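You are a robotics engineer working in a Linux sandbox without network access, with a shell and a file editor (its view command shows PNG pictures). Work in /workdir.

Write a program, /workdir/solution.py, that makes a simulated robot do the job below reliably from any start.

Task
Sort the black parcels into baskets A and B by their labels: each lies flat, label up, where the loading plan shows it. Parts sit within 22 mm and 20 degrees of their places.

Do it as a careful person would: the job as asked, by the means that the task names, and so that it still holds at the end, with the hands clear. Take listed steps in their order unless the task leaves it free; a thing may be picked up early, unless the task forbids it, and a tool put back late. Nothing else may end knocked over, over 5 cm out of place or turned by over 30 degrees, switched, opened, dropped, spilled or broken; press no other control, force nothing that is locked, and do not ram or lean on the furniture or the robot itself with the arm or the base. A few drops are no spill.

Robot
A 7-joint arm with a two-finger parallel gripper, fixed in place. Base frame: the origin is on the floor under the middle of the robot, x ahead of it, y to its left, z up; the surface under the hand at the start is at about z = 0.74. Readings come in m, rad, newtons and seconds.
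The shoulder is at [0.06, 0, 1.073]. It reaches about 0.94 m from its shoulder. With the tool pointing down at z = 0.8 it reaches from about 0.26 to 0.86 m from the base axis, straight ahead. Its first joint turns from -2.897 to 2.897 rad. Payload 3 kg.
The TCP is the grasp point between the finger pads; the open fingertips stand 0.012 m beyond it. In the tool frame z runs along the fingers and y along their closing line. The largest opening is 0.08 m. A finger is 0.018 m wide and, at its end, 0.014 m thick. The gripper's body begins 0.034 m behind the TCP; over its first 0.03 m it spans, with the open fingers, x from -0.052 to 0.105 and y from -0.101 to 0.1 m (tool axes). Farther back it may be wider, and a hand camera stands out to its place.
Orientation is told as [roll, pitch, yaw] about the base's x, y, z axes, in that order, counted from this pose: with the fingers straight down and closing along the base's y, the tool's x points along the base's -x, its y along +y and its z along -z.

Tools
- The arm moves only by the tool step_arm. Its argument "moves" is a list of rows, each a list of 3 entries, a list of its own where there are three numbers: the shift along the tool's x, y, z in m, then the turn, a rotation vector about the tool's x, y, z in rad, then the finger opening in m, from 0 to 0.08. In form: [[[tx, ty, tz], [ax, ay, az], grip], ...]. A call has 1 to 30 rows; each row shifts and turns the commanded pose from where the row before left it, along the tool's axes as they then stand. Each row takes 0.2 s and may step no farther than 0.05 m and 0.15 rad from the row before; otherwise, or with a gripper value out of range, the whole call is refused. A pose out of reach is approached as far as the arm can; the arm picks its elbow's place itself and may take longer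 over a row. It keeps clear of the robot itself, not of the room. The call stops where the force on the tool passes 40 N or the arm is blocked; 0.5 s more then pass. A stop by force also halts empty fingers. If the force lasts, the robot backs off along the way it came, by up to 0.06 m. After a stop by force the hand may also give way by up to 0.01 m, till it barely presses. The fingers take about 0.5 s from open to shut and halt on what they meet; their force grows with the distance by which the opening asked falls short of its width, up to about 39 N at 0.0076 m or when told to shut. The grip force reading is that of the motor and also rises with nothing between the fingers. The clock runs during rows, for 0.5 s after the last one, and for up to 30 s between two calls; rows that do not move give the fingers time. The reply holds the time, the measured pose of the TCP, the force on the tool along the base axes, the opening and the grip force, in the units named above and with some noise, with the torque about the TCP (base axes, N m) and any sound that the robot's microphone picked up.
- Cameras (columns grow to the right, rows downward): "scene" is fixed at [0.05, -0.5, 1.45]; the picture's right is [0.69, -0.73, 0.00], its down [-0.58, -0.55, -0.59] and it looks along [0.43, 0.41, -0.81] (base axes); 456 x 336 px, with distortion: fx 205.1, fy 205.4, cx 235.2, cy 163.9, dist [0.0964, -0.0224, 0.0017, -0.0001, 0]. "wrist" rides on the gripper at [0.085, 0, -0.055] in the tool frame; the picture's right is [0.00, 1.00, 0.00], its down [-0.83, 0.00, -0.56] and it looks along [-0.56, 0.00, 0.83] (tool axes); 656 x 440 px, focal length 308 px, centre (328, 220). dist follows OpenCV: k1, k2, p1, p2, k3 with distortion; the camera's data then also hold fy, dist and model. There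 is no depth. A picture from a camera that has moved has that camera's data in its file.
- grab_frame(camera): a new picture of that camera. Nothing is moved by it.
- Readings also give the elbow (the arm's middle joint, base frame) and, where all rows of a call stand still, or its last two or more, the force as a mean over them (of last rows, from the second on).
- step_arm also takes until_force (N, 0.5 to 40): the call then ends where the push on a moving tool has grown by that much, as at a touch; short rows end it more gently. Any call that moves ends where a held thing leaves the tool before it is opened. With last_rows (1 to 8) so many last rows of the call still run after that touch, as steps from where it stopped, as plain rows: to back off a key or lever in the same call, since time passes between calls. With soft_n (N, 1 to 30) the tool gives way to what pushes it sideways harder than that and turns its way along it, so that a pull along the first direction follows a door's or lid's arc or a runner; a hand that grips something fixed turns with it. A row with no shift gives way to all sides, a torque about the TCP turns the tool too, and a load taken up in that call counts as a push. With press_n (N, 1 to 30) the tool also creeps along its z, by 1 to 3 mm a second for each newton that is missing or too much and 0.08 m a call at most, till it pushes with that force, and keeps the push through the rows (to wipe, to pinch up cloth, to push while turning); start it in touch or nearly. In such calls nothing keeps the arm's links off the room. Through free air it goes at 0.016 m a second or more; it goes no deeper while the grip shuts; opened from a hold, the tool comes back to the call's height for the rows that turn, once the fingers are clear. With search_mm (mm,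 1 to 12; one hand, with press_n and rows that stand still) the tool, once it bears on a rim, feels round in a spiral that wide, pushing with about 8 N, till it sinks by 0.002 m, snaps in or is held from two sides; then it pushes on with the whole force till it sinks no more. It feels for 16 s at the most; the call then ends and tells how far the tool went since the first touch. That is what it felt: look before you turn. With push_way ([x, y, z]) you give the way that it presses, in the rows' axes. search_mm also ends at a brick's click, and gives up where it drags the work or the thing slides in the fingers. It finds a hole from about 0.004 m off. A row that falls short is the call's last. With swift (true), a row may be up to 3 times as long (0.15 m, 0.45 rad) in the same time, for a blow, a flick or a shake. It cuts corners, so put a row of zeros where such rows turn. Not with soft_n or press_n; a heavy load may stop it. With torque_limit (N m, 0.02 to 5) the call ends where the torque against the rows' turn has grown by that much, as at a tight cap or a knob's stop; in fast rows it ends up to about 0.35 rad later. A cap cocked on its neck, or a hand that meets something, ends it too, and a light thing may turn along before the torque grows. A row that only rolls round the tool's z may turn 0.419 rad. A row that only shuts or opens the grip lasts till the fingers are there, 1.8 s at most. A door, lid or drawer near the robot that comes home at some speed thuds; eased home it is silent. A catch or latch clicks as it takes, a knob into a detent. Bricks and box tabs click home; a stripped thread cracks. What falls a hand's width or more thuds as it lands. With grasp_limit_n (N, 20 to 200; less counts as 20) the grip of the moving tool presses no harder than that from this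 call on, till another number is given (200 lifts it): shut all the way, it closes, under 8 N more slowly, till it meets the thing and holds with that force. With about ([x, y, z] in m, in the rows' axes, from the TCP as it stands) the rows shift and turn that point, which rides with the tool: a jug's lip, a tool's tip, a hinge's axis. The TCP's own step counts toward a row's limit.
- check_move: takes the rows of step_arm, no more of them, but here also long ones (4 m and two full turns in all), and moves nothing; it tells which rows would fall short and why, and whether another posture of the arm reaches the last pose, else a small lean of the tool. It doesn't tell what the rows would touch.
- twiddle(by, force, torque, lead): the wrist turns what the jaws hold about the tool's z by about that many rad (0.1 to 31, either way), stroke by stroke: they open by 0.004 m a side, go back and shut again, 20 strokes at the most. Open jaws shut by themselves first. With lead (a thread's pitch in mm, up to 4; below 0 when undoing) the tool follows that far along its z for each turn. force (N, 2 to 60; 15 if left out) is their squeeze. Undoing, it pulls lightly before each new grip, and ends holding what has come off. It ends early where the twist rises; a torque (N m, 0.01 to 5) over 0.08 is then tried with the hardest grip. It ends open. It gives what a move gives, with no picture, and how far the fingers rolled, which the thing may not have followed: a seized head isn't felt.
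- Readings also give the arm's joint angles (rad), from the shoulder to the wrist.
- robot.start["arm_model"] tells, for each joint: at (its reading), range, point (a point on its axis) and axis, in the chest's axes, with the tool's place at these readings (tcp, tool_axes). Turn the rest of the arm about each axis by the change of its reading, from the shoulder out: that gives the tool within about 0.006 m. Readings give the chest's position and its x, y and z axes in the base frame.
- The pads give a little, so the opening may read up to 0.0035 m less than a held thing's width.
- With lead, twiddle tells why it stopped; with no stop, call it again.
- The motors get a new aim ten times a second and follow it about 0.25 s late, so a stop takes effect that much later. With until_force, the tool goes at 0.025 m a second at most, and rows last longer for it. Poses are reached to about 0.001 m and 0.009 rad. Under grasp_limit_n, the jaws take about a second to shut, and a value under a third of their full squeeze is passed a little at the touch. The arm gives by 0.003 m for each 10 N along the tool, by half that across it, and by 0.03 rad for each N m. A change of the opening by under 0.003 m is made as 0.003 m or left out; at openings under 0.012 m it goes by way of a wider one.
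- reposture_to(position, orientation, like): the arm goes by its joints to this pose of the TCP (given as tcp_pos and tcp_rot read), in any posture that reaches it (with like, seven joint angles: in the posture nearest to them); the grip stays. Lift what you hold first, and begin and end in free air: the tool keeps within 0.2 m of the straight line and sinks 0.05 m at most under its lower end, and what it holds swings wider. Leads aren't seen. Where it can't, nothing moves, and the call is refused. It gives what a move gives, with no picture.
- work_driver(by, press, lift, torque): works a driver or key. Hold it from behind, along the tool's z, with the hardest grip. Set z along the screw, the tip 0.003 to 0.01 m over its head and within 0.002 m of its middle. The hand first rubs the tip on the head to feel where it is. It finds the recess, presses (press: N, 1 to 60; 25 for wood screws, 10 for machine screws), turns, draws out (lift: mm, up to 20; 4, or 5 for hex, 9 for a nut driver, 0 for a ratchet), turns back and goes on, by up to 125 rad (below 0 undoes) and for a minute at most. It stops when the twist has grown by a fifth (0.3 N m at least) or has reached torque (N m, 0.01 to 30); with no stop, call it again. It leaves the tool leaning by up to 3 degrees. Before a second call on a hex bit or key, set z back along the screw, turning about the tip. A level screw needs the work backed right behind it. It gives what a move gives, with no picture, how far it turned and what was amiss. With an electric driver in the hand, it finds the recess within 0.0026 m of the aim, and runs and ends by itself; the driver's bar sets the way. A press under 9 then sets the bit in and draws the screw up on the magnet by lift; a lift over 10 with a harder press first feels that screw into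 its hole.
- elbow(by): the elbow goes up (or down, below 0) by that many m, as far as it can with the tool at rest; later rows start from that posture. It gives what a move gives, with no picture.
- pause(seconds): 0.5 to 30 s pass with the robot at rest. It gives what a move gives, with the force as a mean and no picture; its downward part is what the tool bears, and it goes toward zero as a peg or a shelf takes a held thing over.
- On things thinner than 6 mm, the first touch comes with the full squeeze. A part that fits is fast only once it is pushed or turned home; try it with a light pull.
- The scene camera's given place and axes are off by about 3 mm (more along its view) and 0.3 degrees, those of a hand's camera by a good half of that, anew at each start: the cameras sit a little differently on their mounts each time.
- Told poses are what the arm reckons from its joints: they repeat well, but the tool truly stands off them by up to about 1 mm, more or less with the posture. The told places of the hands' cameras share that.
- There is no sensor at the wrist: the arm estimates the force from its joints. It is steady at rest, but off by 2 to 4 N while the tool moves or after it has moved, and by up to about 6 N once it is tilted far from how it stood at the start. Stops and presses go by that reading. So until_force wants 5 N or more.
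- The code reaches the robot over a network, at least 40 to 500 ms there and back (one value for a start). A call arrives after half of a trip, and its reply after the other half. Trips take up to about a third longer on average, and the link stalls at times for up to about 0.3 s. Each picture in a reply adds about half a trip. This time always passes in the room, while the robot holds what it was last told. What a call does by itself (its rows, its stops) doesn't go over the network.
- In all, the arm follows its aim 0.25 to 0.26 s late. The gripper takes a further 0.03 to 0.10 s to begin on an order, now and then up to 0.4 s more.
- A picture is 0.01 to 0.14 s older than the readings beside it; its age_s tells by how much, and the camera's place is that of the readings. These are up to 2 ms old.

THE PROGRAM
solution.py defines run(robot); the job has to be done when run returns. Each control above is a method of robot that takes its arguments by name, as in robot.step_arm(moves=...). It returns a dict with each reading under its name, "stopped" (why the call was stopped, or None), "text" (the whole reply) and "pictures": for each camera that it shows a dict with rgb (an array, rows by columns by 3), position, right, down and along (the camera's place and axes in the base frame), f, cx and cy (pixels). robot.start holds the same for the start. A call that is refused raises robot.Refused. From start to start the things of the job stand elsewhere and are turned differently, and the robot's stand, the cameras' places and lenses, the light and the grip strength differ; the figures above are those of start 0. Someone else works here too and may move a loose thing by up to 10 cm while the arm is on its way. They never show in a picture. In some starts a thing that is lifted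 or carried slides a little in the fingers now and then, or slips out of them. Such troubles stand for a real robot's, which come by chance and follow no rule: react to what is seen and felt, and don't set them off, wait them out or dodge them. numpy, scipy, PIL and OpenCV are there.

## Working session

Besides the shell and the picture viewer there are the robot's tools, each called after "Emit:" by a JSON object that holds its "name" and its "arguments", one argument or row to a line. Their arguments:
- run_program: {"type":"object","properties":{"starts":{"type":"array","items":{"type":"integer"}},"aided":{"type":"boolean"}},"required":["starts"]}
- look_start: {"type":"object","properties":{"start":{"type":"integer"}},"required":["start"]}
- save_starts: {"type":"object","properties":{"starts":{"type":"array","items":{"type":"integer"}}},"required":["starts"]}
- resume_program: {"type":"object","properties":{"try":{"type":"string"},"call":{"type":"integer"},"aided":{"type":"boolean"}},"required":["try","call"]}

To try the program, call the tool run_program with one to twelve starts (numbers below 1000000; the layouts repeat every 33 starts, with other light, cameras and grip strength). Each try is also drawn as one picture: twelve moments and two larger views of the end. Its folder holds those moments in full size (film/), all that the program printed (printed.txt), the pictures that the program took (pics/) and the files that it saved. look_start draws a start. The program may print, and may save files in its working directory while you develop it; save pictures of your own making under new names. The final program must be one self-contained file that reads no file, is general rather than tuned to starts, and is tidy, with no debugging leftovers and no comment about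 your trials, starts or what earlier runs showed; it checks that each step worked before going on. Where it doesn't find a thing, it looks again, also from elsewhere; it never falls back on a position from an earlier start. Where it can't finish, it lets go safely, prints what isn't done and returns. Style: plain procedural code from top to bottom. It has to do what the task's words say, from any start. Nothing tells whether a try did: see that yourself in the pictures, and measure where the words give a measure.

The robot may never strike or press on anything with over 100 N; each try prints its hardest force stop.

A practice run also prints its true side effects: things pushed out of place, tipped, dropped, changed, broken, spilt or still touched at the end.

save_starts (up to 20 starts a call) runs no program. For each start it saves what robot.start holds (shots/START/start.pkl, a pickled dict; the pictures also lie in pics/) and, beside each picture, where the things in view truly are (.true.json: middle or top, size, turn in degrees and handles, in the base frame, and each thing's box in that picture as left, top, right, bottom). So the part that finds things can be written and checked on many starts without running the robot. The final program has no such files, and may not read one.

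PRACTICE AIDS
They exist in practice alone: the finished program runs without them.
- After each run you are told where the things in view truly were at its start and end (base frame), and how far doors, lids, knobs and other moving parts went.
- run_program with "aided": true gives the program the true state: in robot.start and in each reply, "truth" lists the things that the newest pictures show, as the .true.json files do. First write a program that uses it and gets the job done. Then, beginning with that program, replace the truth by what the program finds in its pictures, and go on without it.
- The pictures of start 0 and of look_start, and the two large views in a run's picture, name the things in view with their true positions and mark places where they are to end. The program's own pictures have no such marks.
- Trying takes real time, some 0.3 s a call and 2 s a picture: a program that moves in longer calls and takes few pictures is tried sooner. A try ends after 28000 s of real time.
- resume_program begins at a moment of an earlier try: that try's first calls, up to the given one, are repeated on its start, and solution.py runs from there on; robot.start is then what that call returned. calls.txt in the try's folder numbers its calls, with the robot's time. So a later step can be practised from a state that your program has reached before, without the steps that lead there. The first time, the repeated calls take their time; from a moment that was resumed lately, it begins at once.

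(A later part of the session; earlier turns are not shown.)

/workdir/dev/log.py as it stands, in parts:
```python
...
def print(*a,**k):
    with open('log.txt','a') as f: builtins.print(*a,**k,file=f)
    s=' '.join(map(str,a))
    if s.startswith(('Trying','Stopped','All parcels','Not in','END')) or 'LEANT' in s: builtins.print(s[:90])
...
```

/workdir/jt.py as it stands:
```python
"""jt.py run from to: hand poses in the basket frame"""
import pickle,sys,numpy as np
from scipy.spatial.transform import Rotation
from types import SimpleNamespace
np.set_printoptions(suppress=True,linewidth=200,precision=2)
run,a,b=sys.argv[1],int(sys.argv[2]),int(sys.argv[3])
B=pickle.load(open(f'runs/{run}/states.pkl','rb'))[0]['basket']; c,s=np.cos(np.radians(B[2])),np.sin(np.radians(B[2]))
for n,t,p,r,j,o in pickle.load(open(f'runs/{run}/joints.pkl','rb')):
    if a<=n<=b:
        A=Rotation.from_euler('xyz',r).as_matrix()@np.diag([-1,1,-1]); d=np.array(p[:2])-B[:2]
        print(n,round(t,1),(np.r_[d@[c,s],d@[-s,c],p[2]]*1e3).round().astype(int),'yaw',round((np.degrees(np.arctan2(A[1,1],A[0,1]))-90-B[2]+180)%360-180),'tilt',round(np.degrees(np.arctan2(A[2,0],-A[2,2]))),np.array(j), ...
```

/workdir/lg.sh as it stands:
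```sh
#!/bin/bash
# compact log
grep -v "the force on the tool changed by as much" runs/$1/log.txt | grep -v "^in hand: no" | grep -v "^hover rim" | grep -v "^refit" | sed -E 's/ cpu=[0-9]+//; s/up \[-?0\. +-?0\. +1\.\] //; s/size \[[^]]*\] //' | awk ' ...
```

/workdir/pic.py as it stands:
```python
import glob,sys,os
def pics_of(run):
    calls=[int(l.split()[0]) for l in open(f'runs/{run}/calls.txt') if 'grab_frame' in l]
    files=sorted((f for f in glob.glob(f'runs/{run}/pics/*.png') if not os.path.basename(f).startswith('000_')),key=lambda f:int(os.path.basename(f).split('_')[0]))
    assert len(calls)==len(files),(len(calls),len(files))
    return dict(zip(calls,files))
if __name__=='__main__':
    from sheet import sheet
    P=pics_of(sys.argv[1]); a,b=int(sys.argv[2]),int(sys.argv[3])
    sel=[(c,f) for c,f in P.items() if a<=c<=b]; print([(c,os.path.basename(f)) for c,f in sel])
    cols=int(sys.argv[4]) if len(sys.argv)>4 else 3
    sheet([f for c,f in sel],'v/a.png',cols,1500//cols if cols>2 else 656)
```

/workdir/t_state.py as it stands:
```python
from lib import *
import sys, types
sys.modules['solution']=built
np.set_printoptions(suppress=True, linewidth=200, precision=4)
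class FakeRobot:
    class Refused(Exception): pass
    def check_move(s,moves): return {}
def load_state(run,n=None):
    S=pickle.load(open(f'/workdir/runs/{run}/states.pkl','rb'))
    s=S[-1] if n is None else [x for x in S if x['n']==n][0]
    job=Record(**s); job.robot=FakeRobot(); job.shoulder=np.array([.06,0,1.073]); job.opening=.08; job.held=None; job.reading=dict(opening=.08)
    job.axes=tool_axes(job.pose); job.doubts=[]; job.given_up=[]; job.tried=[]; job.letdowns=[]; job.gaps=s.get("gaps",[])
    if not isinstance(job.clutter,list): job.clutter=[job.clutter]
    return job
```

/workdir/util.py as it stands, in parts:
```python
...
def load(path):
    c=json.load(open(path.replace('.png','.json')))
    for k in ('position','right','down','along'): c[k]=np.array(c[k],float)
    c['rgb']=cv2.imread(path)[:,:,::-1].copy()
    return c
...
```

```bash
cd /workdir && python3 pic.py 022_start78 20 44 4 && cp v/a.png v/a78.png; python3 - <<'EOF'
import pickle,numpy as np,sys
sys.path.insert(0,'/workdir')
np.set_printoptions(suppress=True,linewidth=200,precision=3)
for run in ('022_start78','019_start12'):
    S=pickle.load(open(f'runs/{run}/states.pkl','rb'))[0]; B=S['basket']; c,s=np.cos(np.radians(B[2])),np.sin(np.radians(B[2]))
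    uv=lambda p:((np.asarray(p)[...,:2]-B[:2])@np.array([[c,-s],[s,c]])*1e3).round()
    print(run,S['n'],[(p.code,*uv(p.centre).astype(int).tolist()) for p in S['parcels']]); print(' clutter',[(uv(k).min(0),uv(k).max(0)) for k in S['clutter']],'gaps',[(uv(k).min(0),uv(k).max(0)) for k in S['gaps'] if len(k)])
EOF
```

```text
[(22, '027_wrist.png'), (25, '030_wrist.png'), (28, '034_wrist.png'), (31, '038_wrist.png'), (34, '042_wrist.png'), (37, '045_wrist.png'), (40, '049_wrist.png'), (43, '053_wrist.png')]
022_start78 141 [(None, -455, 0), ('B6', 303, -127), ('A7', 367, 207), ('A1', 465, 195), ('B3', 423, 29), ('A5', 424, -102), ('A6', -304, 182), ('B5', -311, 86), ('A2', -324, -23), ('B1', -501, -100), ('B2', -323, -120), ('A4', -487, 136)]
 clutter [(array([-690.,  -21.]), array([-570.,   87.]))] gaps [(array([ 209., -300.]), array([594., 570.])), (array([-751., -500.]), array([ 719., -199.]))]
019_start12 44 [('A6', -303, 182), ('B1', -501, -100), ('A2', -323, -23), ('B2', -322, -120), ('A4', -487, 136), ('B5', -310, 87), ('A7', 368, 207), ('B6', 303, -127), ('A5', 424, -102), ('B3', 423, 29), ('A1', 465, 195), (None, 312, 67), (None, -454, -3)]
 clutter [(array([-690.,  -22.]), array([-570.,   86.]))] gaps [(array([ 558., -300.]), array([594., 570.])), (array([-750., -500.]), array([ 720., -200.]))]
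```

View /workdir/v/a78.png

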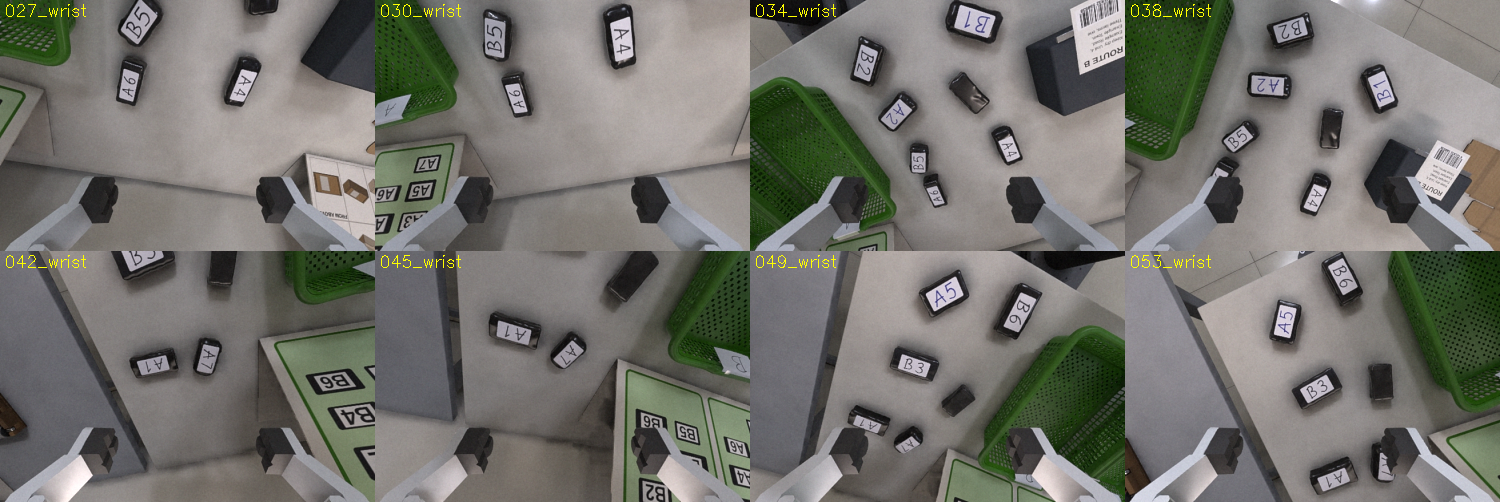

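```bash
cd /workdir && echo ==== 83;  ./lg.sh 022_start83 150 | grep -v "^in hand\|drift\|^unwind\|short:" | awk '/ push /{next} {print}' | cut -c1-150 | head -60; python3 - <<'EOF'
import pickle,numpy as np,sys
sys.path.insert(0,'/workdir')
np.set_printoptions(suppress=True,linewidth=200,precision=3)
for run in ('022_start83','020_start17','022_start69'):
    S=pickle.load(open(f'runs/{run}/states.pkl','rb'))[0]; B=S['basket']; c,s=np.cos(np.radians(B[2])),np.sin(np.radians(B[2]))
    uv=lambda p:((np.asarray(p)[...,:2]-B[:2])@np.array([[c,-s],[s,c]])*1e3).round()
    print(run,' clutter',[(uv(k).min(0),uv(k).max(0)) for k in S['clutter']],'gaps',[(uv(k).min(0),uv(k).max(0)) for k in S['gaps'] if len(k)])
EOF
python3 jt.py 022_start83 0 2000 | awk '{gsub(/[\[\]]/," "); if ($3<-470) print $1,$2,$3,$4,$5,$6,$7,$8,$9}'
```

```text
==== 83
basket [  0.3404   0.3671 -45.0406] [-1.  -1.4 -0.3  1.3 -0.5  2. ] 0.99 tags 2.06
   merits 0.66 0.62 blob [333.  43. 753.] [ 0.  0. -1.] [66. 36. 27.] 4.0 0.92
   merits 0.67 0.57 blob [-404.  -36.  753.] [ 0.  0. -1.] [74. 38. 27.] 2.0 0.94
== #45 t=62 n=13 stow B1 [-486. -111.  754.] yaw -12 | [(-486, -111, 756, 168, 0), (75, 26, 759, -180, 0)]
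== #89 t=138 n=13 stow B5 [-361.   90.  754.] yaw -34 | [(-361, 90, 756, 146, 0), (76, -27, 759, -180, 0)]
   #101 stopped: stopped in row 4: the held thing left the tool; the commanded pose is now the measured one [0.1487, 0.686, 0.8691] [0.3, 1.7, -0.2]
Trying again: a move ended early (stopped in row 4: the held thing left the tool; the commanded pose is now the measured one).
   merits 0.42 0.4 blob [-382.   23.  759.] [0. 1. 0.] [66. 39. 27.] 3.0 0.87
== #113 t=171 n=13 stow B2 [-304. -138.  754.] yaw 34 | [(-312, -144, 756, 34, 0), (160, 27, 759, 0, 0)]
== #155 t=239 n=13 stow A1 [400. 145. 752.] yaw 11 | [(400, 145, 756, -169, 0), (-170, 26, 759, -180, 0)]
== #198 t=312 n=13 carry None [-404.  -36.  753.] yaw -96 up [ 0.  0. -1.] | [(-406, -57, 759, -96, 45), (-427, -95, 798, -66, -45)]
== #220 t=349 n=13 carry None [-424. -101.  777.] yaw -170 up [ 1.  0. -0.] | [(-422, -106, 798, 116, -45), (-469, -109, 759, -154, 45)]
== #244 t=396 n=13 stow B4 [-448. -100.  754.] yaw 26 | [(-448, -100, 756, 26, 0), (170, 27, 759, 0, 0)]
== #281 t=456 n=13 carry None [-382.   23.  759.] yaw 29 up [0. 1. 0.] | [(-397, 15, 759, -151, 45), (-425, -75, 790, 119, -45)]
Trying again: a move ended early (short of its goal).
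== #333 t=528 n=13 carry None [-425.  -74.  773.] yaw 29 up [-1.  0.  0.] | [(-430, -77, 789, -152, 60), (-441, -86, 759, -122, -30)]
   merits 0.48 0.43 blob [-452.  -98.  753.] [ 0.  0. -1.] [66. 39. 27.] 2.9 0.76
== #364 t=580 n=13 carry None [-452.  -98.  753.] yaw -122 up [ 0.  0. -1.] | [(-460, -112, 759, -122, 45), (-447, -95, 790, -122, -45)]
== #387 t=618 n=13 carry None [-448.  -99.  773.] yaw -11 up [ 1. -0. -0.] | [(-448, -99, 790, 66, 0), (-450, -100, 790, 96, 0)]
== #409 t=655 n=13 carry None [-450. -100.  773.] yaw 67 up [ 1. -0. -0.] | [(-449, -105, 790, 96, -45), (-464, -110, 759, -144, 45)]
Trying again: the parcel is no longer held as it was.
== #437 t=703 n=13 stow B5 [-453.  -96.  755.] yaw -148 | [(-453, -96, 756, 32, 0), (76, -27, 759, -180, 0)]
   #448 stopped: stopped in row 5: the held thing left the tool; the commanded pose is now the measured one [-0.0336, 0.6076, 0.87] [-1.4, 1.2, 0.0]
Trying again: a move ended early (stopped in row 5: the held thing left the tool; the commanded pose is now the measured one).
== #460 t=734 n=13 carry B5 [-522.  -30.  755.] yaw -81 | [(-521, -40, 759, -81, 18), (-448, -110, 759, -81, 18)]
Trying again: the fingers met something on their way to a parcel.
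== #480 t=764 n=13 carry B5 [-522.  -30.  755.] yaw -81 | [(-521, -40, 759, -81, 18), (-448, -110, 759, -81, 18)]
== #504 t=802 n=13 stow B5 [-450.  -99.  755.] yaw -81 | [(-450, -99, 756, 99, 0), (76, -27, 759, -180, 0)]
== #542 t=864 n=13 carry None [333.  42. 753.] yaw 87 up [ 0.  0. -1.] | [(333, 42, 756, 177, 0), (350, 150, 756, -123, 0)]
== #564 t=898 n=13 carry None [351. 148. 754.] yaw 148 up [ 0. -0. -1.] | [(365, 140, 759, -32, 45), (-450, -95, 790, -92, -45)]
   #578 stopped: stopped in row 4: the held thing left the tool; the commanded pose is now the measured one [-0.0437, 0.6193, 0.838] [-0.5, 1.9, 0.3]
Trying again: a move ended early (stopped in row 4: the held thing left the tool; the commanded pose is now the measured one).
== #600 t=968 n=13 carry B3 [427.  19. 767.] yaw 95 up [ 0.15 -0.08  0.99] | [(427, 19, 770, 94, 0), (375, 75, 763, 94, 0)]
replan
== #605 t=976 n=13 carry B3 [432.  12. 751.] yaw 93 | [(432, 12, 756, 93, 0), (375, 75, 756, 63, 0)]
== #627 t=1006 n=13 stow B3 [377.  75. 751.] yaw 63 | [(377, 75, 756, -117, 0), (75, 25, 759, -180, 0)]
== #652 t=1047 n=13 drag A7 [292. 309. 756.] yaw 178 | [(294, 306, 786, 120, -17), (343, 256, 786, 120, -17)]
== #667 t=1070 n=13 stow A7 [343. 261. 756.] yaw 178 | [(343, 261, 757, -2, 0), (-169, -27, 760, -180, 0)]
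== #710 t=1142 n=13 stow A3 [-421.  -36.  753.] yaw -161 | [(-421, -36, 756, 19, 0), (-170, 26, 759, -180, 0)]
== #747 t=1204 n=13 stow A5 [410. -92. 751.] yaw -40 | [(410, -92, 756, 140, 0), (-170, -27, 759, -180, 0)]
== #772 t=1244 n=13 drag A2 [-315.  -26.  755.] yaw -113 | [(-315, -26, 782, -15, 0), (-358, -1, 782, -15, 0)]
== #788 t=1280 n=13 stow A2 [-360.   -2.  755.] yaw -113 | [(-360, -2, 756, -113, 0), (-76, 27, 759, 0, 0)]
== #832 t=1358 n=13 stow A6 [-334.  239.  755.] yaw -79 | [(-332, 229, 756, -79, 0), (-72, -27, 759, 0, 0)]
replan
== #839 t=1373 n=13 stow A4 [-446.  115.  753.] yaw -84 | [(-446, 115, 756, -84, 0), (-75, 26, 759, 0, 0)]
== #891 t=1457 n=13 carry A6 [-334.  240.  755.] yaw -78 | [(-330, 220, 756, 102, 0), (-371, 5, 756, 102, 0)]
== #914 t=1492 n=13 stow A6 [-375.   26.  755.] yaw -79 | [(-375, 26, 756, -79, 0), (-75, -27, 759, 0, 0)]
== #940 t=1540 n=13 drag B6 [ 308. -100.  752.] yaw 101 | [(308, -100, 776, 150, 0), (378, -100, 776, 150, 0)]
== #958 t=1572 n=13 stow B6 [378. -99. 752.] yaw 100 | [(378, -99, 756, 100, 0), (170, -27, 759, 0, 0)]
== #982 t=1611 n=13 check
== #1006 t=1650 n=13 check
END # 1011 n 13 worst [10.3  0.9]
All parcels are in their places.
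022_start83  clutter [(array([-690.,  -22.]), array([-570.,   86.]))] gaps [(array([ 558., -300.]), array([594., 570.])), (array([-750., -500.]), array([ 720., -200.]))]
020_start17  clutter [(array([-678.,  -22.]), array([-570.,   86.]))] gaps [(array([ 558., -300.]), array([594., 570.])), (array([-750., -500.]), array([ 720., -200.]))]
022_start69  clutter [] gaps [(array([ 558., -300.]), array([594., 570.])), (array([-750., -500.]), array([ 720., -200.]))]
47 75.0 -486 -112 818 yaw 168 tilt 0
48 76.2 -486 -111 816 yaw 168 tilt 0
50 78.1 -486 -111 816 yaw 168 tilt 0
52 80.0 -485 -111 802 yaw 168 tilt 0
53 82.4 -486 -111 768 yaw 168 tilt 0
54 84.2 -485 -110 756 yaw 168 tilt 0
55 85.9 -485 -111 756 yaw 168 tilt 0
237 386.2 -497 -122 853 yaw -154 tilt 45
238 387.4 -497 -123 852 yaw -154 tilt 45
240 389.7 -498 -123 908 yaw -155 tilt 25
242 392.4 -498 -123 1080 yaw -155 tilt 25
353 567.4 -477 -147 906 yaw -122 tilt 25
370 594.4 -477 -139 790 yaw -122 tilt 45
383 618.5 -478 -148 927 yaw -121 tilt 25
424 684.8 -484 -124 852 yaw -144 tilt 45
425 686.1 -484 -124 852 yaw -144 tilt 45
427 688.8 -472 -116 962 yaw -144 tilt 12
429 691.0 -472 -116 1080 yaw -144 tilt 12
432 698.4 -472 -104 961 yaw 141 tilt 12
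462 740.5 -517 -58 816 yaw -80 tilt 18
464 742.4 -518 -58 816 yaw -80 tilt 18
466 744.2 -519 -54 802 yaw -80 tilt 18
467 746.5 -520 -46 778 yaw -80 tilt 18
468 747.5 -520 -46 778 yaw -80 tilt 18
469 749.6 -518 -57 859 yaw -80 tilt 18
470 750.8 -518 -57 858 yaw -80 tilt 18
472 754.5 -529 -51 962 yaw -145 tilt 12
475 759.0 -509 -55 961 yaw 140 tilt 5
478 763.6 -516 -38 962 yaw 65 tilt 12
482 773.2 -518 -57 851 yaw -101 tilt 17
483 774.9 -518 -58 840 yaw -80 tilt 18
484 776.0 -518 -59 816 yaw -81 tilt 18
486 778.0 -517 -59 816 yaw -81 tilt 18
488 779.8 -517 -54 802 yaw -80 tilt 18
489 782.2 -521 -44 770 yaw -81 tilt 18
490 784.1 -521 -40 759 yaw -80 tilt 18
491 785.8 -521 -40 759 yaw -80 tilt 18
```

View /workdir/runs/022_start83/film.png

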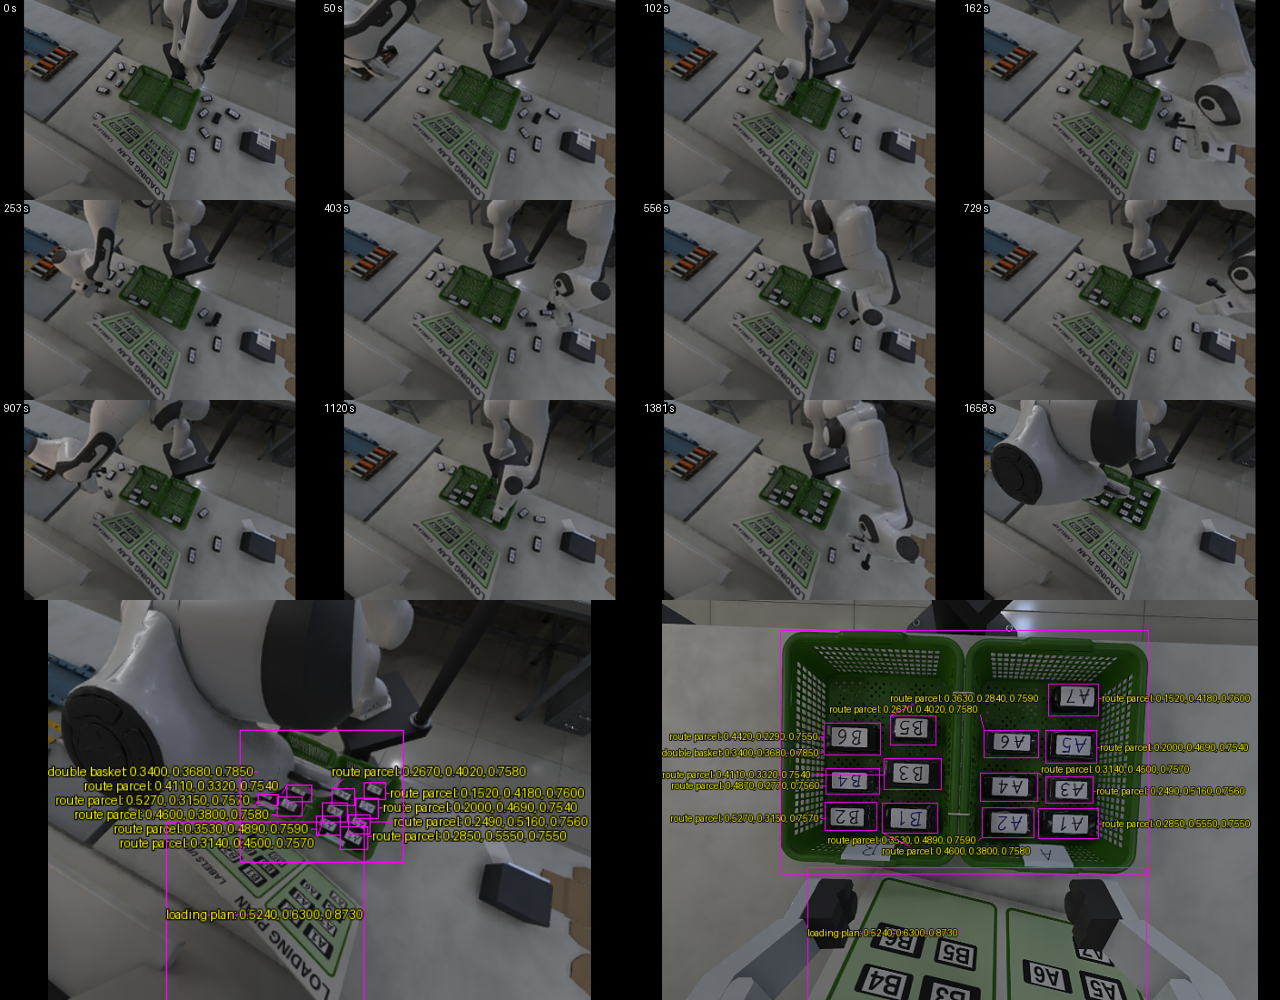

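```bash
cd /workdir && ./lg.sh 022_start69 130 | grep -v "^in hand\|drift\|^unwind\|short:" | awk '/ push /{next} {print}' | cut -c1-120 | head -24; cat t_fit.py | head -40; cat t_clut.py | head -30; python3 pic.py 022_start69 18 33 4
```

```text
basket [  0.375    0.3316 -45.0167] [ 0.  -2.   0.9  3.8  4.1  2.1] 1.0 tags 2.09
   merits 1.1 1.07 blob [-584.   16.  759.] [0. 1. 0.] [81. 39. 29.] 3.0 0.97
   merits 0.6 0.59 blob [-431.   23.  753.] [ 0.  0. -1.] [72. 36. 26.] 2.8 0.78
   merits 0.04 0.1 blob [-582.   69.  772.] [-1.  0.  0.] [64. 36. 21.] 2.5 0.36
   merits 0.63 0.59 blob [322.   2. 753.] [ 0.  0. -1.] [64. 36. 27.] 2.0 0.9
== #44 t=62 n=14 stow A2 [-313.  -19.  755.] yaw 5 | [(-313, -19, 756, 5, 0), (-75, 27, 759, 0, 0)]
== #88 t=142 n=14 stow A6 [-369.  190.  754.] yaw 45 | [(-369, 190, 756, 45, 0), (-75, -27, 759, 0, 0)]
== #127 t=205 n=14 stow B1 [-430. -111.  754.] yaw 48 | [(-430, -111, 756, -132, 0), (75, 26, 759, 180, 0)]
== #171 t=281 n=14 stow B2 [-324. -137.  754.] yaw 40 | [(-324, -137, 756, 40, 0), (170, 27, 759, 0, 0)]
== #214 t=355 n=14 stow A4 [-517.   78.  753.] yaw 110 | [(-517, 78, 756, 110, 0), (-75, 27, 759, 0, 0)]
   #221 stopped: stopped in row 6: the force on the tool passed its limit at 40 N (the readings are from after the stop)
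Trying again: the fingers met something on their way to a parcel.
== #234 t=386 n=13 stow A4 [-517.   78.  753.] yaw 110 | [(-517, 78, 756, 110, 0), (-75, 27, 759, 0, 0)]
Trying again: the fingers met something on their way to a parcel.
== #254 t=416 n=13 stow A4 [-517.   78.  753.] yaw 110 | [(-513, 69, 756, 110, 0), (-85, 27, 759, 0, 0)]
Trying again: the fingers met something on their way to a parcel.
== #274 t=446 n=13 stow A4 [-517.   78.  753.] yaw 110 | [(-513, 69, 756, 110, 0), (-85, 27, 759, 0, 0)]
Trying again: the fingers met something on their way to a parcel.
== #294 t=475 n=13 stow A4 [-517.   78.  753.] yaw 110 | [(-520, 87, 756, 110, 0), (-72, 27, 759, 0, 0)]
   #297 stopped: stopped in row 2: the force on the tool passed its limit at 43 N (the readings are from after the stop)
Trying again: a move ended early (stopped in row 2: the force on the tool passed its limit at 43 N (the readings are fro
== #310 t=499 n=13 stow A4 [-517.   78.  753.] yaw 110 | [(-520, 87, 756, 110, 0), (-72, 27, 759, 0, 0)]
   #312 stopped: stopped in row 17: the force on the tool passed its limit at 40 N (the readings are from after the stop
Trying again: a move ended early (stopped in row 17: the force on the tool passed its limit at 40 N (the readings are fr
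# replays survey and inspect views through the dark parcel fit
from t_state import *
from pic import pics_of
import time, multiprocessing as mp, io, contextlib
def view_at(job,f,opening=.08):
    p=load(f); x=-.83*p['down']-.56*p['along']; job.axes=np.column_stack([unit(x),p['right'],np.cross(unit(x),p['right'])])
    job.pose=np.r_[p['position']-job.axes@CAMERA_ON_TOOL,0,0]; job.reading=dict(opening=opening)
    job.robot.grab_frame=lambda camera:dict(pictures=dict(wrist=p))
    v=take_view(job); v.rgb=p['rgb']; return v
def overlay(job,views,parcel,size=250):
    out=[]
    for v in views:
        im=v.rgb.copy(); sg=evidence(job,v,parcel)[0]
        im=np.uint8(np.clip(im*1.3+np.dstack([(sg==1)*50,(sg==-.2)*50,(sg==0)*70]),0,255))
        px=project(v,corners_of(parcel))
        for a in range(8):
            for b in (1,2,4):
                if a&b==0: cv2.line(im,tuple(np.int32(px[a]*16)),tuple(np.int32(px[a|b]*16)),(255,255,0),1,cv2.LINE_AA,4)
        cv2.polylines(im,[np.int32(project(v,label_corners(parcel,.66*parcel.size[:2])))],True,(0,255,255),1)
        c=np.int32(np.clip(px.mean(0),0,[655,439])); im=np.pad(im,((90,90),(90,90),(0,0)))[c[1]:c[1]+180,c[0]:c[0]+180]
        out.append(cv2.resize(im,(size,size)))
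    return np.hstack(out+[np.zeros_like(out[0])]*(4-len(out)))
def fresh(run,n=None):
    job=load_state(run,n)
    for p in job.places.values(): p.measures=np.zeros((0,4))
    return job
def survey(run):
    cv2.setNumThreads(1); out=io.StringIO(); ims=[]
    with contextlib.redirect_stdout(out):
        S=pickle.load(open(f'runs/{run}/states.pkl','rb')); job=fresh(run,S[0]['n']); old=[p for p in job.parcels if not p.code]; nc=len(job.clutter)
        [setattr(p,'label',None) or p.size.__setitem__(2,.027) for p in job.places.values()]; job.parcels=[]; job.clutter=np.zeros((0,3)); F=[f for c,f in pics_of(run).items() if c<=S[0]['n']][-8:]; t=time.time()
        for part in (F,):
            V=[view_at(job,f) for f in part]
            for v in V: note_view(job,v)
            n=len(job.parcels); note_all(job,V); note_clutter(job,V)
            ims+=[overlay(job,V[:4] if to_basket(job,p.centre)[0]<0 else V[4:],p) for p in job.parcels[n:]]
        print(run,len(job.parcels),'clutter',nc,len(job.clutter),np.round([to_basket(job,job.clutter).min(0)[:2],to_basket(job,job.clutter).max(0)[:2]],2).tolist(),'H',[round((p.size[2]-SIZES[c][2])*1e3) for c,p in job.places.items()],round(time.time()-t),'old',[((to_basket(job,p.centre)*1e3).round().tolist(),round(wrap(heading(p.axes[:,0])-job.basket[2],180))) for p in old],'new yaw',[round(wrap(heading(p.axes[:,0])-job.basket[2],180)) for p in job.parcels if not p.code])
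    return out.getvalue(),ims
if __name__=='__main__':
    with mp.Pool(2) as p: R=p.map(survey,sys.argv[1:],1)
from t_fit import *
def one(run):
    cv2.setNumThreads(1)
    with contextlib.redirect_stdout(io.StringIO()):
        S=pickle.load(open(f'runs/{run}/states.pkl','rb')); job=fresh(run,S[0]['n']); oc=job.clutter; oH=[round((p.size[2]-SIZES[c][2])*1e3) for c,p in job.places.items()]
        [setattr(p,'label',None) or p.size.__setitem__(2,.027) for p in job.places.values()]; job.parcels=[]; job.clutter=np.zeros((0,3)); F=[f for c,f in pics_of(run).items() if c<=S[0]['n']][-8:]
        V=[view_at(job,f) for f in F]
        for v in V: note_view(job,v)
        note_all(job,V); note_clutter(job,V)
    im=np.full((360,750,3),255,np.uint8); P=lambda q:np.int32(np.rint((to_basket(job,q)[...,:2]*[1,-1]+[.75,.48])*500))
    for q in P(job.clutter): cv2.circle(im,tuple(q),3,(0,0,255),-1)
    for q in P(oc): cv2.circle(im,tuple(q),1,(255,0,0),-1)
    for p in job.parcels: cv2.polylines(im,[cv2.convexHull(P(corners_of(p)))],True,(0,0,0),1)
    for s in (-1,1): cv2.polylines(im,[cv2.convexHull(P(basket_ring(job,s,RIM_HALF,TABLE)))],True,(0,160,0),1)
    cv2.polylines(im,[cv2.convexHull(P(job.board))],True,(0,100,160),1); cv2.putText(im,run,(300,350),0,.5,(0,0,0))
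    return im,run,list(job.places),oH,[round((p.size[2]-SIZES[c][2])*1e3) for c,p in job.places.items()],[len(p.measures) for p in job.places.values()]
if __name__=='__main__':
    with mp.Pool(2) as p: R=p.map(one,sys.argv[1:],1)
    for r in R: print(*r[1:],sep='\n   ')
    ims=[r[0] for r in R]; cv2.imwrite('v/a.png',np.vstack([np.hstack(ims[k:k+2]) for k in range(0,len(ims),2)]))
[(19, '022_wrist.png'), (22, '026_wrist.png'), (25, '030_wrist.png'), (28, '034_wrist.png'), (31, '037_wrist.png')]
```

View /workdir/v/a.png

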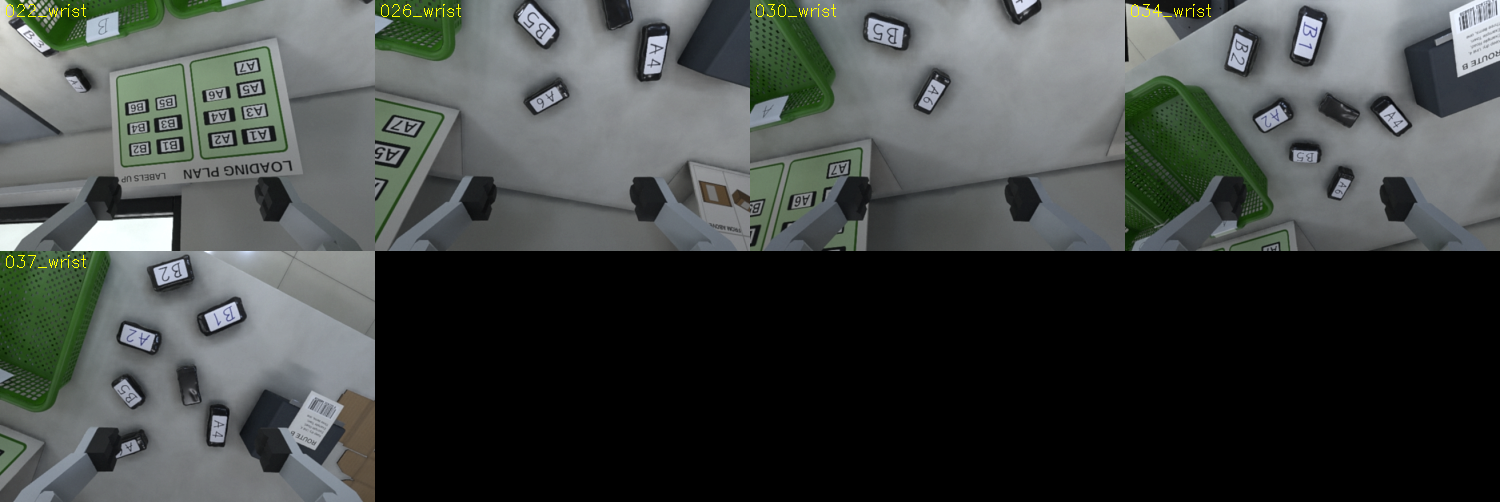

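```bash
cd /workdir && wc -l src/*.py && cat src/10_head.py src/20_geom.py src/40_arm.py
```

```text
   73 src/10_head.py
  184 src/20_geom.py
  112 src/30_read.py
  127 src/40_arm.py
  107 src/50_baskets.py
   75 src/55_plan.py
  289 src/60_parcels.py
  120 src/65_room.py
  162 src/68_look.py
  319 src/70_steps.py
  205 src/80_act.py
   81 src/90_main.py
 1854 total
"""Sorts the black parcels into baskets A and B as the loading plan shows them.

The robot finds the baskets, reads the plan and surveys the table with its hand
camera. It then loads one parcel after the other, end rows first. The hand is too
wide to reach the ends of a basket, so a parcel for an end row is set down in the
middle and pushed home. A parcel that cannot be gripped is dragged clear, and one
whose label is not up is turned over in quarter turns.

Lengths are in metres and angles in degrees.
"""
from contextlib import suppress
from functools import partial
from itertools import islice, product
from types import SimpleNamespace as Record

import cv2
import numpy as np
from scipy.optimize import least_squares
from scipy.spatial import KDTree
from scipy.spatial.distance import cdist
from scipy.spatial.transform import Rotation

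TABLE = 0.74
UP = np.array([0.0, 0.0, 1.0])

# The two baskets stand side by side. In their frame u runs across both of them to
# the right, v away from the robot and the origin lies on the table between them.
BASKET_PITCH = 0.245
BASKET_FLOOR = TABLE + 0.003
BASKET_TOP = TABLE + 0.089
RIM_EDGE = TABLE + 0.078
RIM_HALF = np.array([0.119, 0.153])
MOUTH_HALF = np.array([0.109, 0.136])
FLOOR_HALF = np.array([0.097, 0.126])
BASKET_CORNER = 0.03
HAND_PLAY = np.array([0.047, 0.027])
END_ROW = 0.05
FRONT_EDGE = -0.19

FREE_HEIGHT = TABLE + 0.34
ARM_LENGTH = 0.713
WRIST_HUB = np.array([0.0, 0.0, -0.207])
WRIST_OFFSET = 0.088
WRIST_RADIUS = 0.067
CAMERA_ON_TOOL = np.array([0.085, 0.0, -0.055])
SIGHT_LINE = np.array([-0.42, 0.0, 0.908])
TOOL_DOWN = np.diag([-1.0, 1.0, -1.0])
FINGER_TIP = 0.012
FINGER_THICK = 0.0145
FINGER_TAPER = 0.12
FINGER_HALF = 0.009
FINGER_PARTS = [(-0.007, FINGER_TIP, 0.016), (-0.02, -0.007, 0.019), (-0.034, -0.02, 0.027)]
RELEASE_PLAY = 0.006
STAND_OFF = 0.045
WIDEST = 0.08
EMPTY_GRIP = 0.012
GRIP_FORCE = 22

NEIGHBOURHOOD = 0.24
STEPS_PER_PARCEL = 8
USUAL_HEIGHT = 0.027
FACE_AREA = 0.003
CLUTTER_TOP = TABLE + 0.08
ALL_CODES = [letter + digit for letter in "AB" for digit in "123456789"]


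class Mishap(Exception):
    """A step did not go as planned."""


class Replan(Exception):
    """A closer look has shown that a step has to be planned anew."""


# ---------------------------------------------------------------- geometry

def wrap(angle, period=360):
    return (angle + period / 2) % period - period / 2


def heading(vector):
    return np.degrees(np.arctan2(vector[1], vector[0]))


def direction(yaw):
    return np.array([np.cos(np.radians(yaw)), np.sin(np.radians(yaw)), 0.0])


def turned(yaw):
    return np.column_stack([direction(yaw), direction(yaw + 90), UP])


def unit(vector):
    return vector / np.maximum(np.linalg.norm(vector, axis=-1, keepdims=True), 1e-12)


def at_height(points, z):
    points = np.asarray(points)[..., :2]
    return np.concatenate([points, np.full_like(points[..., :1], z, float)], -1)


def level_distance(first, second):
    return np.linalg.norm((first - second)[..., :2], axis=-1)


def grid(*axes):
    return np.stack(np.meshgrid(*axes, indexing="ij"), -1).reshape(-1, len(axes))


def box_corners(low, high):
    return grid(*zip(low, high))


def box_surface(half, step):
    axes = [np.linspace(-h, h, int(2 * h / step) + 2) for h in half]
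    points = grid(*axes)
    return points[(np.abs(points) > np.asarray(half) - 1e-9).any(1)]


def rounded_outline(half, radius, step):
    """Points along a rectangle with rounded corners, and their outward normals."""
    core = np.asarray(half) - radius
    points, normals = [], []
    for axis, sign in product((0, 1), (-1, 1)):
        for along in np.arange(-core[1 - axis], core[1 - axis], step):
            points.append(np.roll([sign * core[axis], along], axis))
            normals.append(np.roll([sign, 0.0], axis))
    for angle in np.arange(1, 360, np.degrees(step / radius)):
        normals.append(direction(angle)[:2])
        points.append(np.sign(normals[-1]) * core)
    return np.array(points) + radius * np.array(normals), np.array(normals)


def changed(record, **fields):
    return Record(**{**vars(record), **fields})


# ---------------------------------------------------------------- pictures

def make_view(picture):
    """A picture with its camera. Blocked marks what the hand covers, hidden where no parcel can show."""
    rgb = np.asarray(picture["rgb"], np.float32)
    smooth = cv2.GaussianBlur(rgb, (0, 0), 0.8)
    bright = smooth.max(-1) + 8
    hue = (smooth[..., 1] - np.maximum(smooth[..., 0], smooth[..., 2])) / bright
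    hue -= np.median(np.append(hue[hue < 0.08], 0))
    return Record(
        position=np.array(picture["position"], float),
        axes=np.array([picture[key] for key in ("right", "down", "along")], float),
        focus=np.array([picture["f"], picture.get("fy", picture["f"])]),
        centre=np.array([picture["cx"], picture["cy"]]) - 0.5,
        distortion=picture.get("dist"),
        grey=rgb[..., :2].mean(-1), bright=bright, hue=hue, green=hue * bright,
        blocked=np.zeros(hue.shape, np.uint8), hidden=np.zeros(hue.shape, np.uint8))


def project(view, points):
    """Pixels of base frame points; those beside or behind the camera fall far outside."""
    local = (np.asarray(points) - view.position) @ view.axes.T
    flat = local[..., :2] / np.maximum(local[..., 2:], 1e-3)
    if view.distortion is not None:
        square = np.minimum((flat ** 2).sum(-1, keepdims=True), 4.0)
        flat = flat * (1 + view.distortion[0] * square + view.distortion[1] * square ** 2)
    return np.clip(view.centre + view.focus * flat, -2e4, 2e4)


def corrected(view, fix):
    """The view as taken by a camera that is shifted and turned a little on its mount."""
    axes = Rotation.from_rotvec(fix[3:]).as_matrix() @ view.axes
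    return changed(view, position=view.position + fix[:3] @ view.axes, axes=axes)


def silhouette(view, points):
    """The part of the picture that the convex hull of the points fills."""
    mask = np.zeros(view.grey.shape, np.uint8)
    points = points[(points - view.position) @ view.axes[2] > 0.01]
    if len(points) > 2:
        cv2.fillConvexPoly(mask, cv2.convexHull(np.int32(np.rint(project(view, points)))), 1)
    return mask


def outlines_of(mask, speck):
    """Outlines of a mask's parts without specks and threads, the largest first."""
    mask = cv2.morphologyEx(np.uint8(mask), cv2.MORPH_OPEN, np.ones((speck, speck)))
    outlines = cv2.findContours(mask, cv2.RETR_EXTERNAL, cv2.CHAIN_APPROX_NONE)[0]
    return sorted((outline[:, 0] for outline in outlines), key=cv2.contourArea, reverse=True)


def rays(view, pixels):
    return (np.asarray(pixels) - view.centre) / view.focus @ view.axes[:2] + view.axes[2]


def on_level(view, pixels, z):
    sight = rays(view, pixels)
    return view.position + sight * (z - view.position[2]) / np.minimum(sight[..., 2:], -1e-3)


def sample(image, pixels, outside=0.0):
    flat = np.asarray(pixels, np.float32).reshape(-1, 2)
    padded = np.pad(flat, ((0, -len(flat) % 512 + 512), (0, 0))).reshape(-1, 512, 2)
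    values = cv2.remap(image, padded, None, cv2.INTER_LINEAR, borderValue=outside)
    return values.ravel()[:len(flat)].reshape(np.shape(pixels)[:-1])


def triangulate(views, pixels):
    """The points that the views show at these pixels, and by how much the worst line of sight misses."""
    sight = np.array([unit(rays(view, seen)) for view, seen in zip(views, pixels)])
    across = np.eye(3) - sight[..., :, None] * sight[..., None, :]
    eyes = np.array([view.position for view in views])
    pull = np.einsum("vpij,vj->pi", across, eyes)
    points = np.linalg.solve(across.sum(0) + 1e-9 * np.eye(3), pull[..., None])[..., 0]
    return points, np.linalg.norm(np.cross(points - eyes[:, None], sight), axis=-1).max()


def falling_edges(image, pixels, normals, reach):
    """Where the image falls most steeply along each normal, and the levels on both sides."""
    steps = np.arange(-reach - 2, reach + 2.01, 0.5)
    profile = sample(image, pixels[:, None] + steps[:, None] * normals[:, None])
    fall = np.maximum(profile[:, 2:-6] + profile[:, 3:-5] - profile[:, 5:-3] - profile[:, 6:-2], 1e-3)
    steps = steps[4:-4]
    peak = np.argmax(fall * (1 - 0.4 * (steps / reach) ** 2), axis=1)
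    weight = fall ** 2 * (np.abs(steps - steps[peak, None]) < 1.3)
    rows = np.arange(len(peak))
    return (weight @ steps) / weight.sum(1), profile[rows, peak], profile[rows, peak + 8]


def fit_quad(image, outline):
    """The four sharp corners of a bright four-sided patch, clockwise in the picture."""
    hull = cv2.convexHull(outline).astype(np.float32)
    if len(hull) < 4:
        return None
    quad = cv2.approxPolyN(hull, 4).reshape(-1, 2).astype(float)
    if len(quad) != 4 or cv2.contourArea(outline) < 0.7 * cv2.contourArea(np.float32(quad)):
        return None
    if cv2.contourArea(np.float32(quad), True) < 0:
        quad = quad[::-1]
    for reach in (3.0, 1.5):
        lines = []
        for start, end in zip(quad, np.roll(quad, -1, 0)):
            if np.linalg.norm(end - start) < 6:
                return None
            normals = np.tile(unit(end - start)[::-1] * [1, -1], (16, 1))
            points = np.linspace(start, end, 22)[3:-3]
            points += falling_edges(image, points, normals, reach)[0][:, None] * normals
            dx, dy, x, y = cv2.fitLine(np.float32(points), cv2.DIST_L1, 0, 0.01, 0.01).ravel()
            lines.append([dy, -dx, dx * y - dy * x])
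        meet = np.cross(np.roll(lines, 1, 0), lines)
        if np.abs(meet[:, 2]).min() < 0.2:
            return None
        quad = (meet[:, :2] / meet[:, 2:]).astype(float)
    return quad


def straightened(image, quad, width, height):
    frame = np.float32([[0, 0], [width, 0], [width, height], [0, height]]) - 0.5
    return cv2.warpPerspective(image, cv2.getPerspectiveTransform(np.float32(quad), frame), (width, height))


# ---------------------------------------------------------------- moving the arm
# A pose is [x, y, z, yaw, tilt]. At tilt 0 the fingers point down and close across
# direction(yaw), with the camera behind them. A positive tilt raises the camera.

def tool_axes(pose):
    sine, cosine = np.sin(np.radians(pose[4])), np.cos(np.radians(pose[4]))
    return turned(pose[3]) @ np.array([[cosine, 0, sine], [0, 1, 0], [-sine, 0, cosine]]) @ TOOL_DOWN


def make_pose(point, yaw, tilt=0.0):
    """A pose whose yaw is counted the way round that the last joint can follow."""
    middle = heading(point) + 45
    return np.array([*point, middle + wrap(yaw - middle), tilt])


def shifted(pose, shift):
    return pose + np.r_[shift, 0, 0]


def raised(pose, z):
    return shifted(pose, (z - pose[2]) * UP)


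def backed_off(pose, distance):
    return shifted(pose, -distance * tool_axes(pose)[:, 2])


def between(start, goal, step, turn):
    """Evenly spaced poses after start, up to and including goal."""
    count = max(np.linalg.norm(goal[:3] - start[:3]) / step, np.linalg.norm(goal[3:] - start[3:]) / turn)
    return np.linspace(start, goal, max(int(np.ceil(count)), 1) + 1)[1:]


def wrist_to_shoulder(job, pose):
    """The way to the shoulder in the tool's axes, from the wrist joint when that is as near to it as it can be."""
    inward = (job.shoulder - pose[:3]) @ tool_axes(pose) - WRIST_HUB
    return inward - WRIST_OFFSET * direction(heading(inward))


def in_reach(job, pose, spare=0.0):
    """A quick test of the arm's length and of the last joint's range."""
    inward, rough = wrist_to_shoulder(job, pose), pose[3] - heading(pose)
    roll = rough + wrap(heading(inward) - rough)
    return 0.27 + spare < np.linalg.norm(inward) < ARM_LENGTH - spare and abs(roll - 45) < 172 - 700 * spare


def note_reading(job, reading):
    job.reading = reading
    job.axes = Rotation.from_euler("xyz", reading["tcp_rot"]).as_matrix() @ TOOL_DOWN
    yaw = heading(job.axes[:, 1]) - 90
    tilt = np.degrees(np.arctan2(job.axes[2, 0], -job.axes[2, 2]))
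    job.pose = make_pose(reading["tcp_pos"], yaw, tilt)


def rows_through(job, poses, largest_turn=0.14):
    rows, point, axes = [], job.pose[:3], job.axes
    for pose in poses:
        turn = Rotation.from_matrix(axes.T @ tool_axes(pose)).as_rotvec()
        parts = int(np.linalg.norm(turn) / largest_turn) + 1
        for _ in range(parts):
            rows.append([(axes.T @ (pose[:3] - point) / parts).tolist(), (turn / parts).tolist(), job.opening])
            axes = axes @ Rotation.from_rotvec(turn / parts).as_matrix()
        point = pose[:3]
    return rows


def arm_can_follow(job, path):
    """Asks the robot whether it would get through these poses from where it stands."""
    poses = [pose for start, goal in zip([job.pose, *path], path) for pose in between(start, goal, 1.0, 50)]
    try:
        reply = job.robot.check_move(moves=rows_through(job, poses, 1.0))
    except job.robot.Refused:
        return False
    return "row " not in str(reply.get("would fall short", ""))


def distance_to(job, pose):
    return np.linalg.norm(job.pose[:3] - pose[:3])


def move(job, path, step=0.04, **limits):
    """Goes through the poses in straight lines, resting at each. Tells whether nothing stopped it."""
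    poses = []
    for start, goal in zip([job.pose, *path], path):
        poses += [*between(start, goal, step, 7), goal]
    rows = rows_through(job, poses)
    for first in range(0, len(rows), 30):
        note_reading(job, job.robot.step_arm(moves=rows[first:first + 30], **limits))
        if job.reading["stopped"]:
            return False
    return True


def follow(job, path, step=0.04, slack=0.005):
    """Moves along a path and checks that the hand has arrived."""
    if not move(job, path, step) or distance_to(job, path[-1]) > slack:
        raise Mishap(f"a move ended early ({job.reading['stopped'] or 'short of its goal'})")


def feel_towards(job, pose):
    """Goes slowly towards the pose until something is touched. Tells how far was left to go."""
    if move(job, [shifted(pose, 0.012 * unit(job.pose[:3] - pose[:3]))], step=0.005, until_force=6):
        move(job, [pose], step=0.003, until_force=6)
    return distance_to(job, pose)


def unwind(job):
    """Takes a twist out of the arm's shoulder, high above everything, before it runs into a joint's limit."""
    if abs(job.reading["joint angles"][2]) < 1.2:
        return
    move(job, [raised(job.pose, max(job.pose[2], FREE_HEIGHT))])
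    bearing, roll = np.radians([heading(job.pose), heading(job.pose) - job.pose[3]]).tolist()
    like = [bearing, 0.0, 0.0, job.reading["joint angles"][3], 0.0, 1.0, roll]
    print('unwind',np.round(job.reading["joint angles"],2),end=' ')  # DEV
    if job.pose[2] > FREE_HEIGHT - 0.05:
        with suppress(job.robot.Refused):
            note_reading(job, job.robot.reposture_to(position=job.reading["tcp_pos"],
                                                     orientation=job.reading["tcp_rot"], like=like))
    print(np.round(job.reading["joint angles"],2))  # DEV


def set_fingers(job, opening):
    job.opening = float(np.clip(opening, 0, WIDEST))
    still = [[0, 0, 0], [0, 0, 0], job.opening]
    note_reading(job, job.robot.step_arm(moves=[still], grasp_limit_n=GRIP_FORCE))
```

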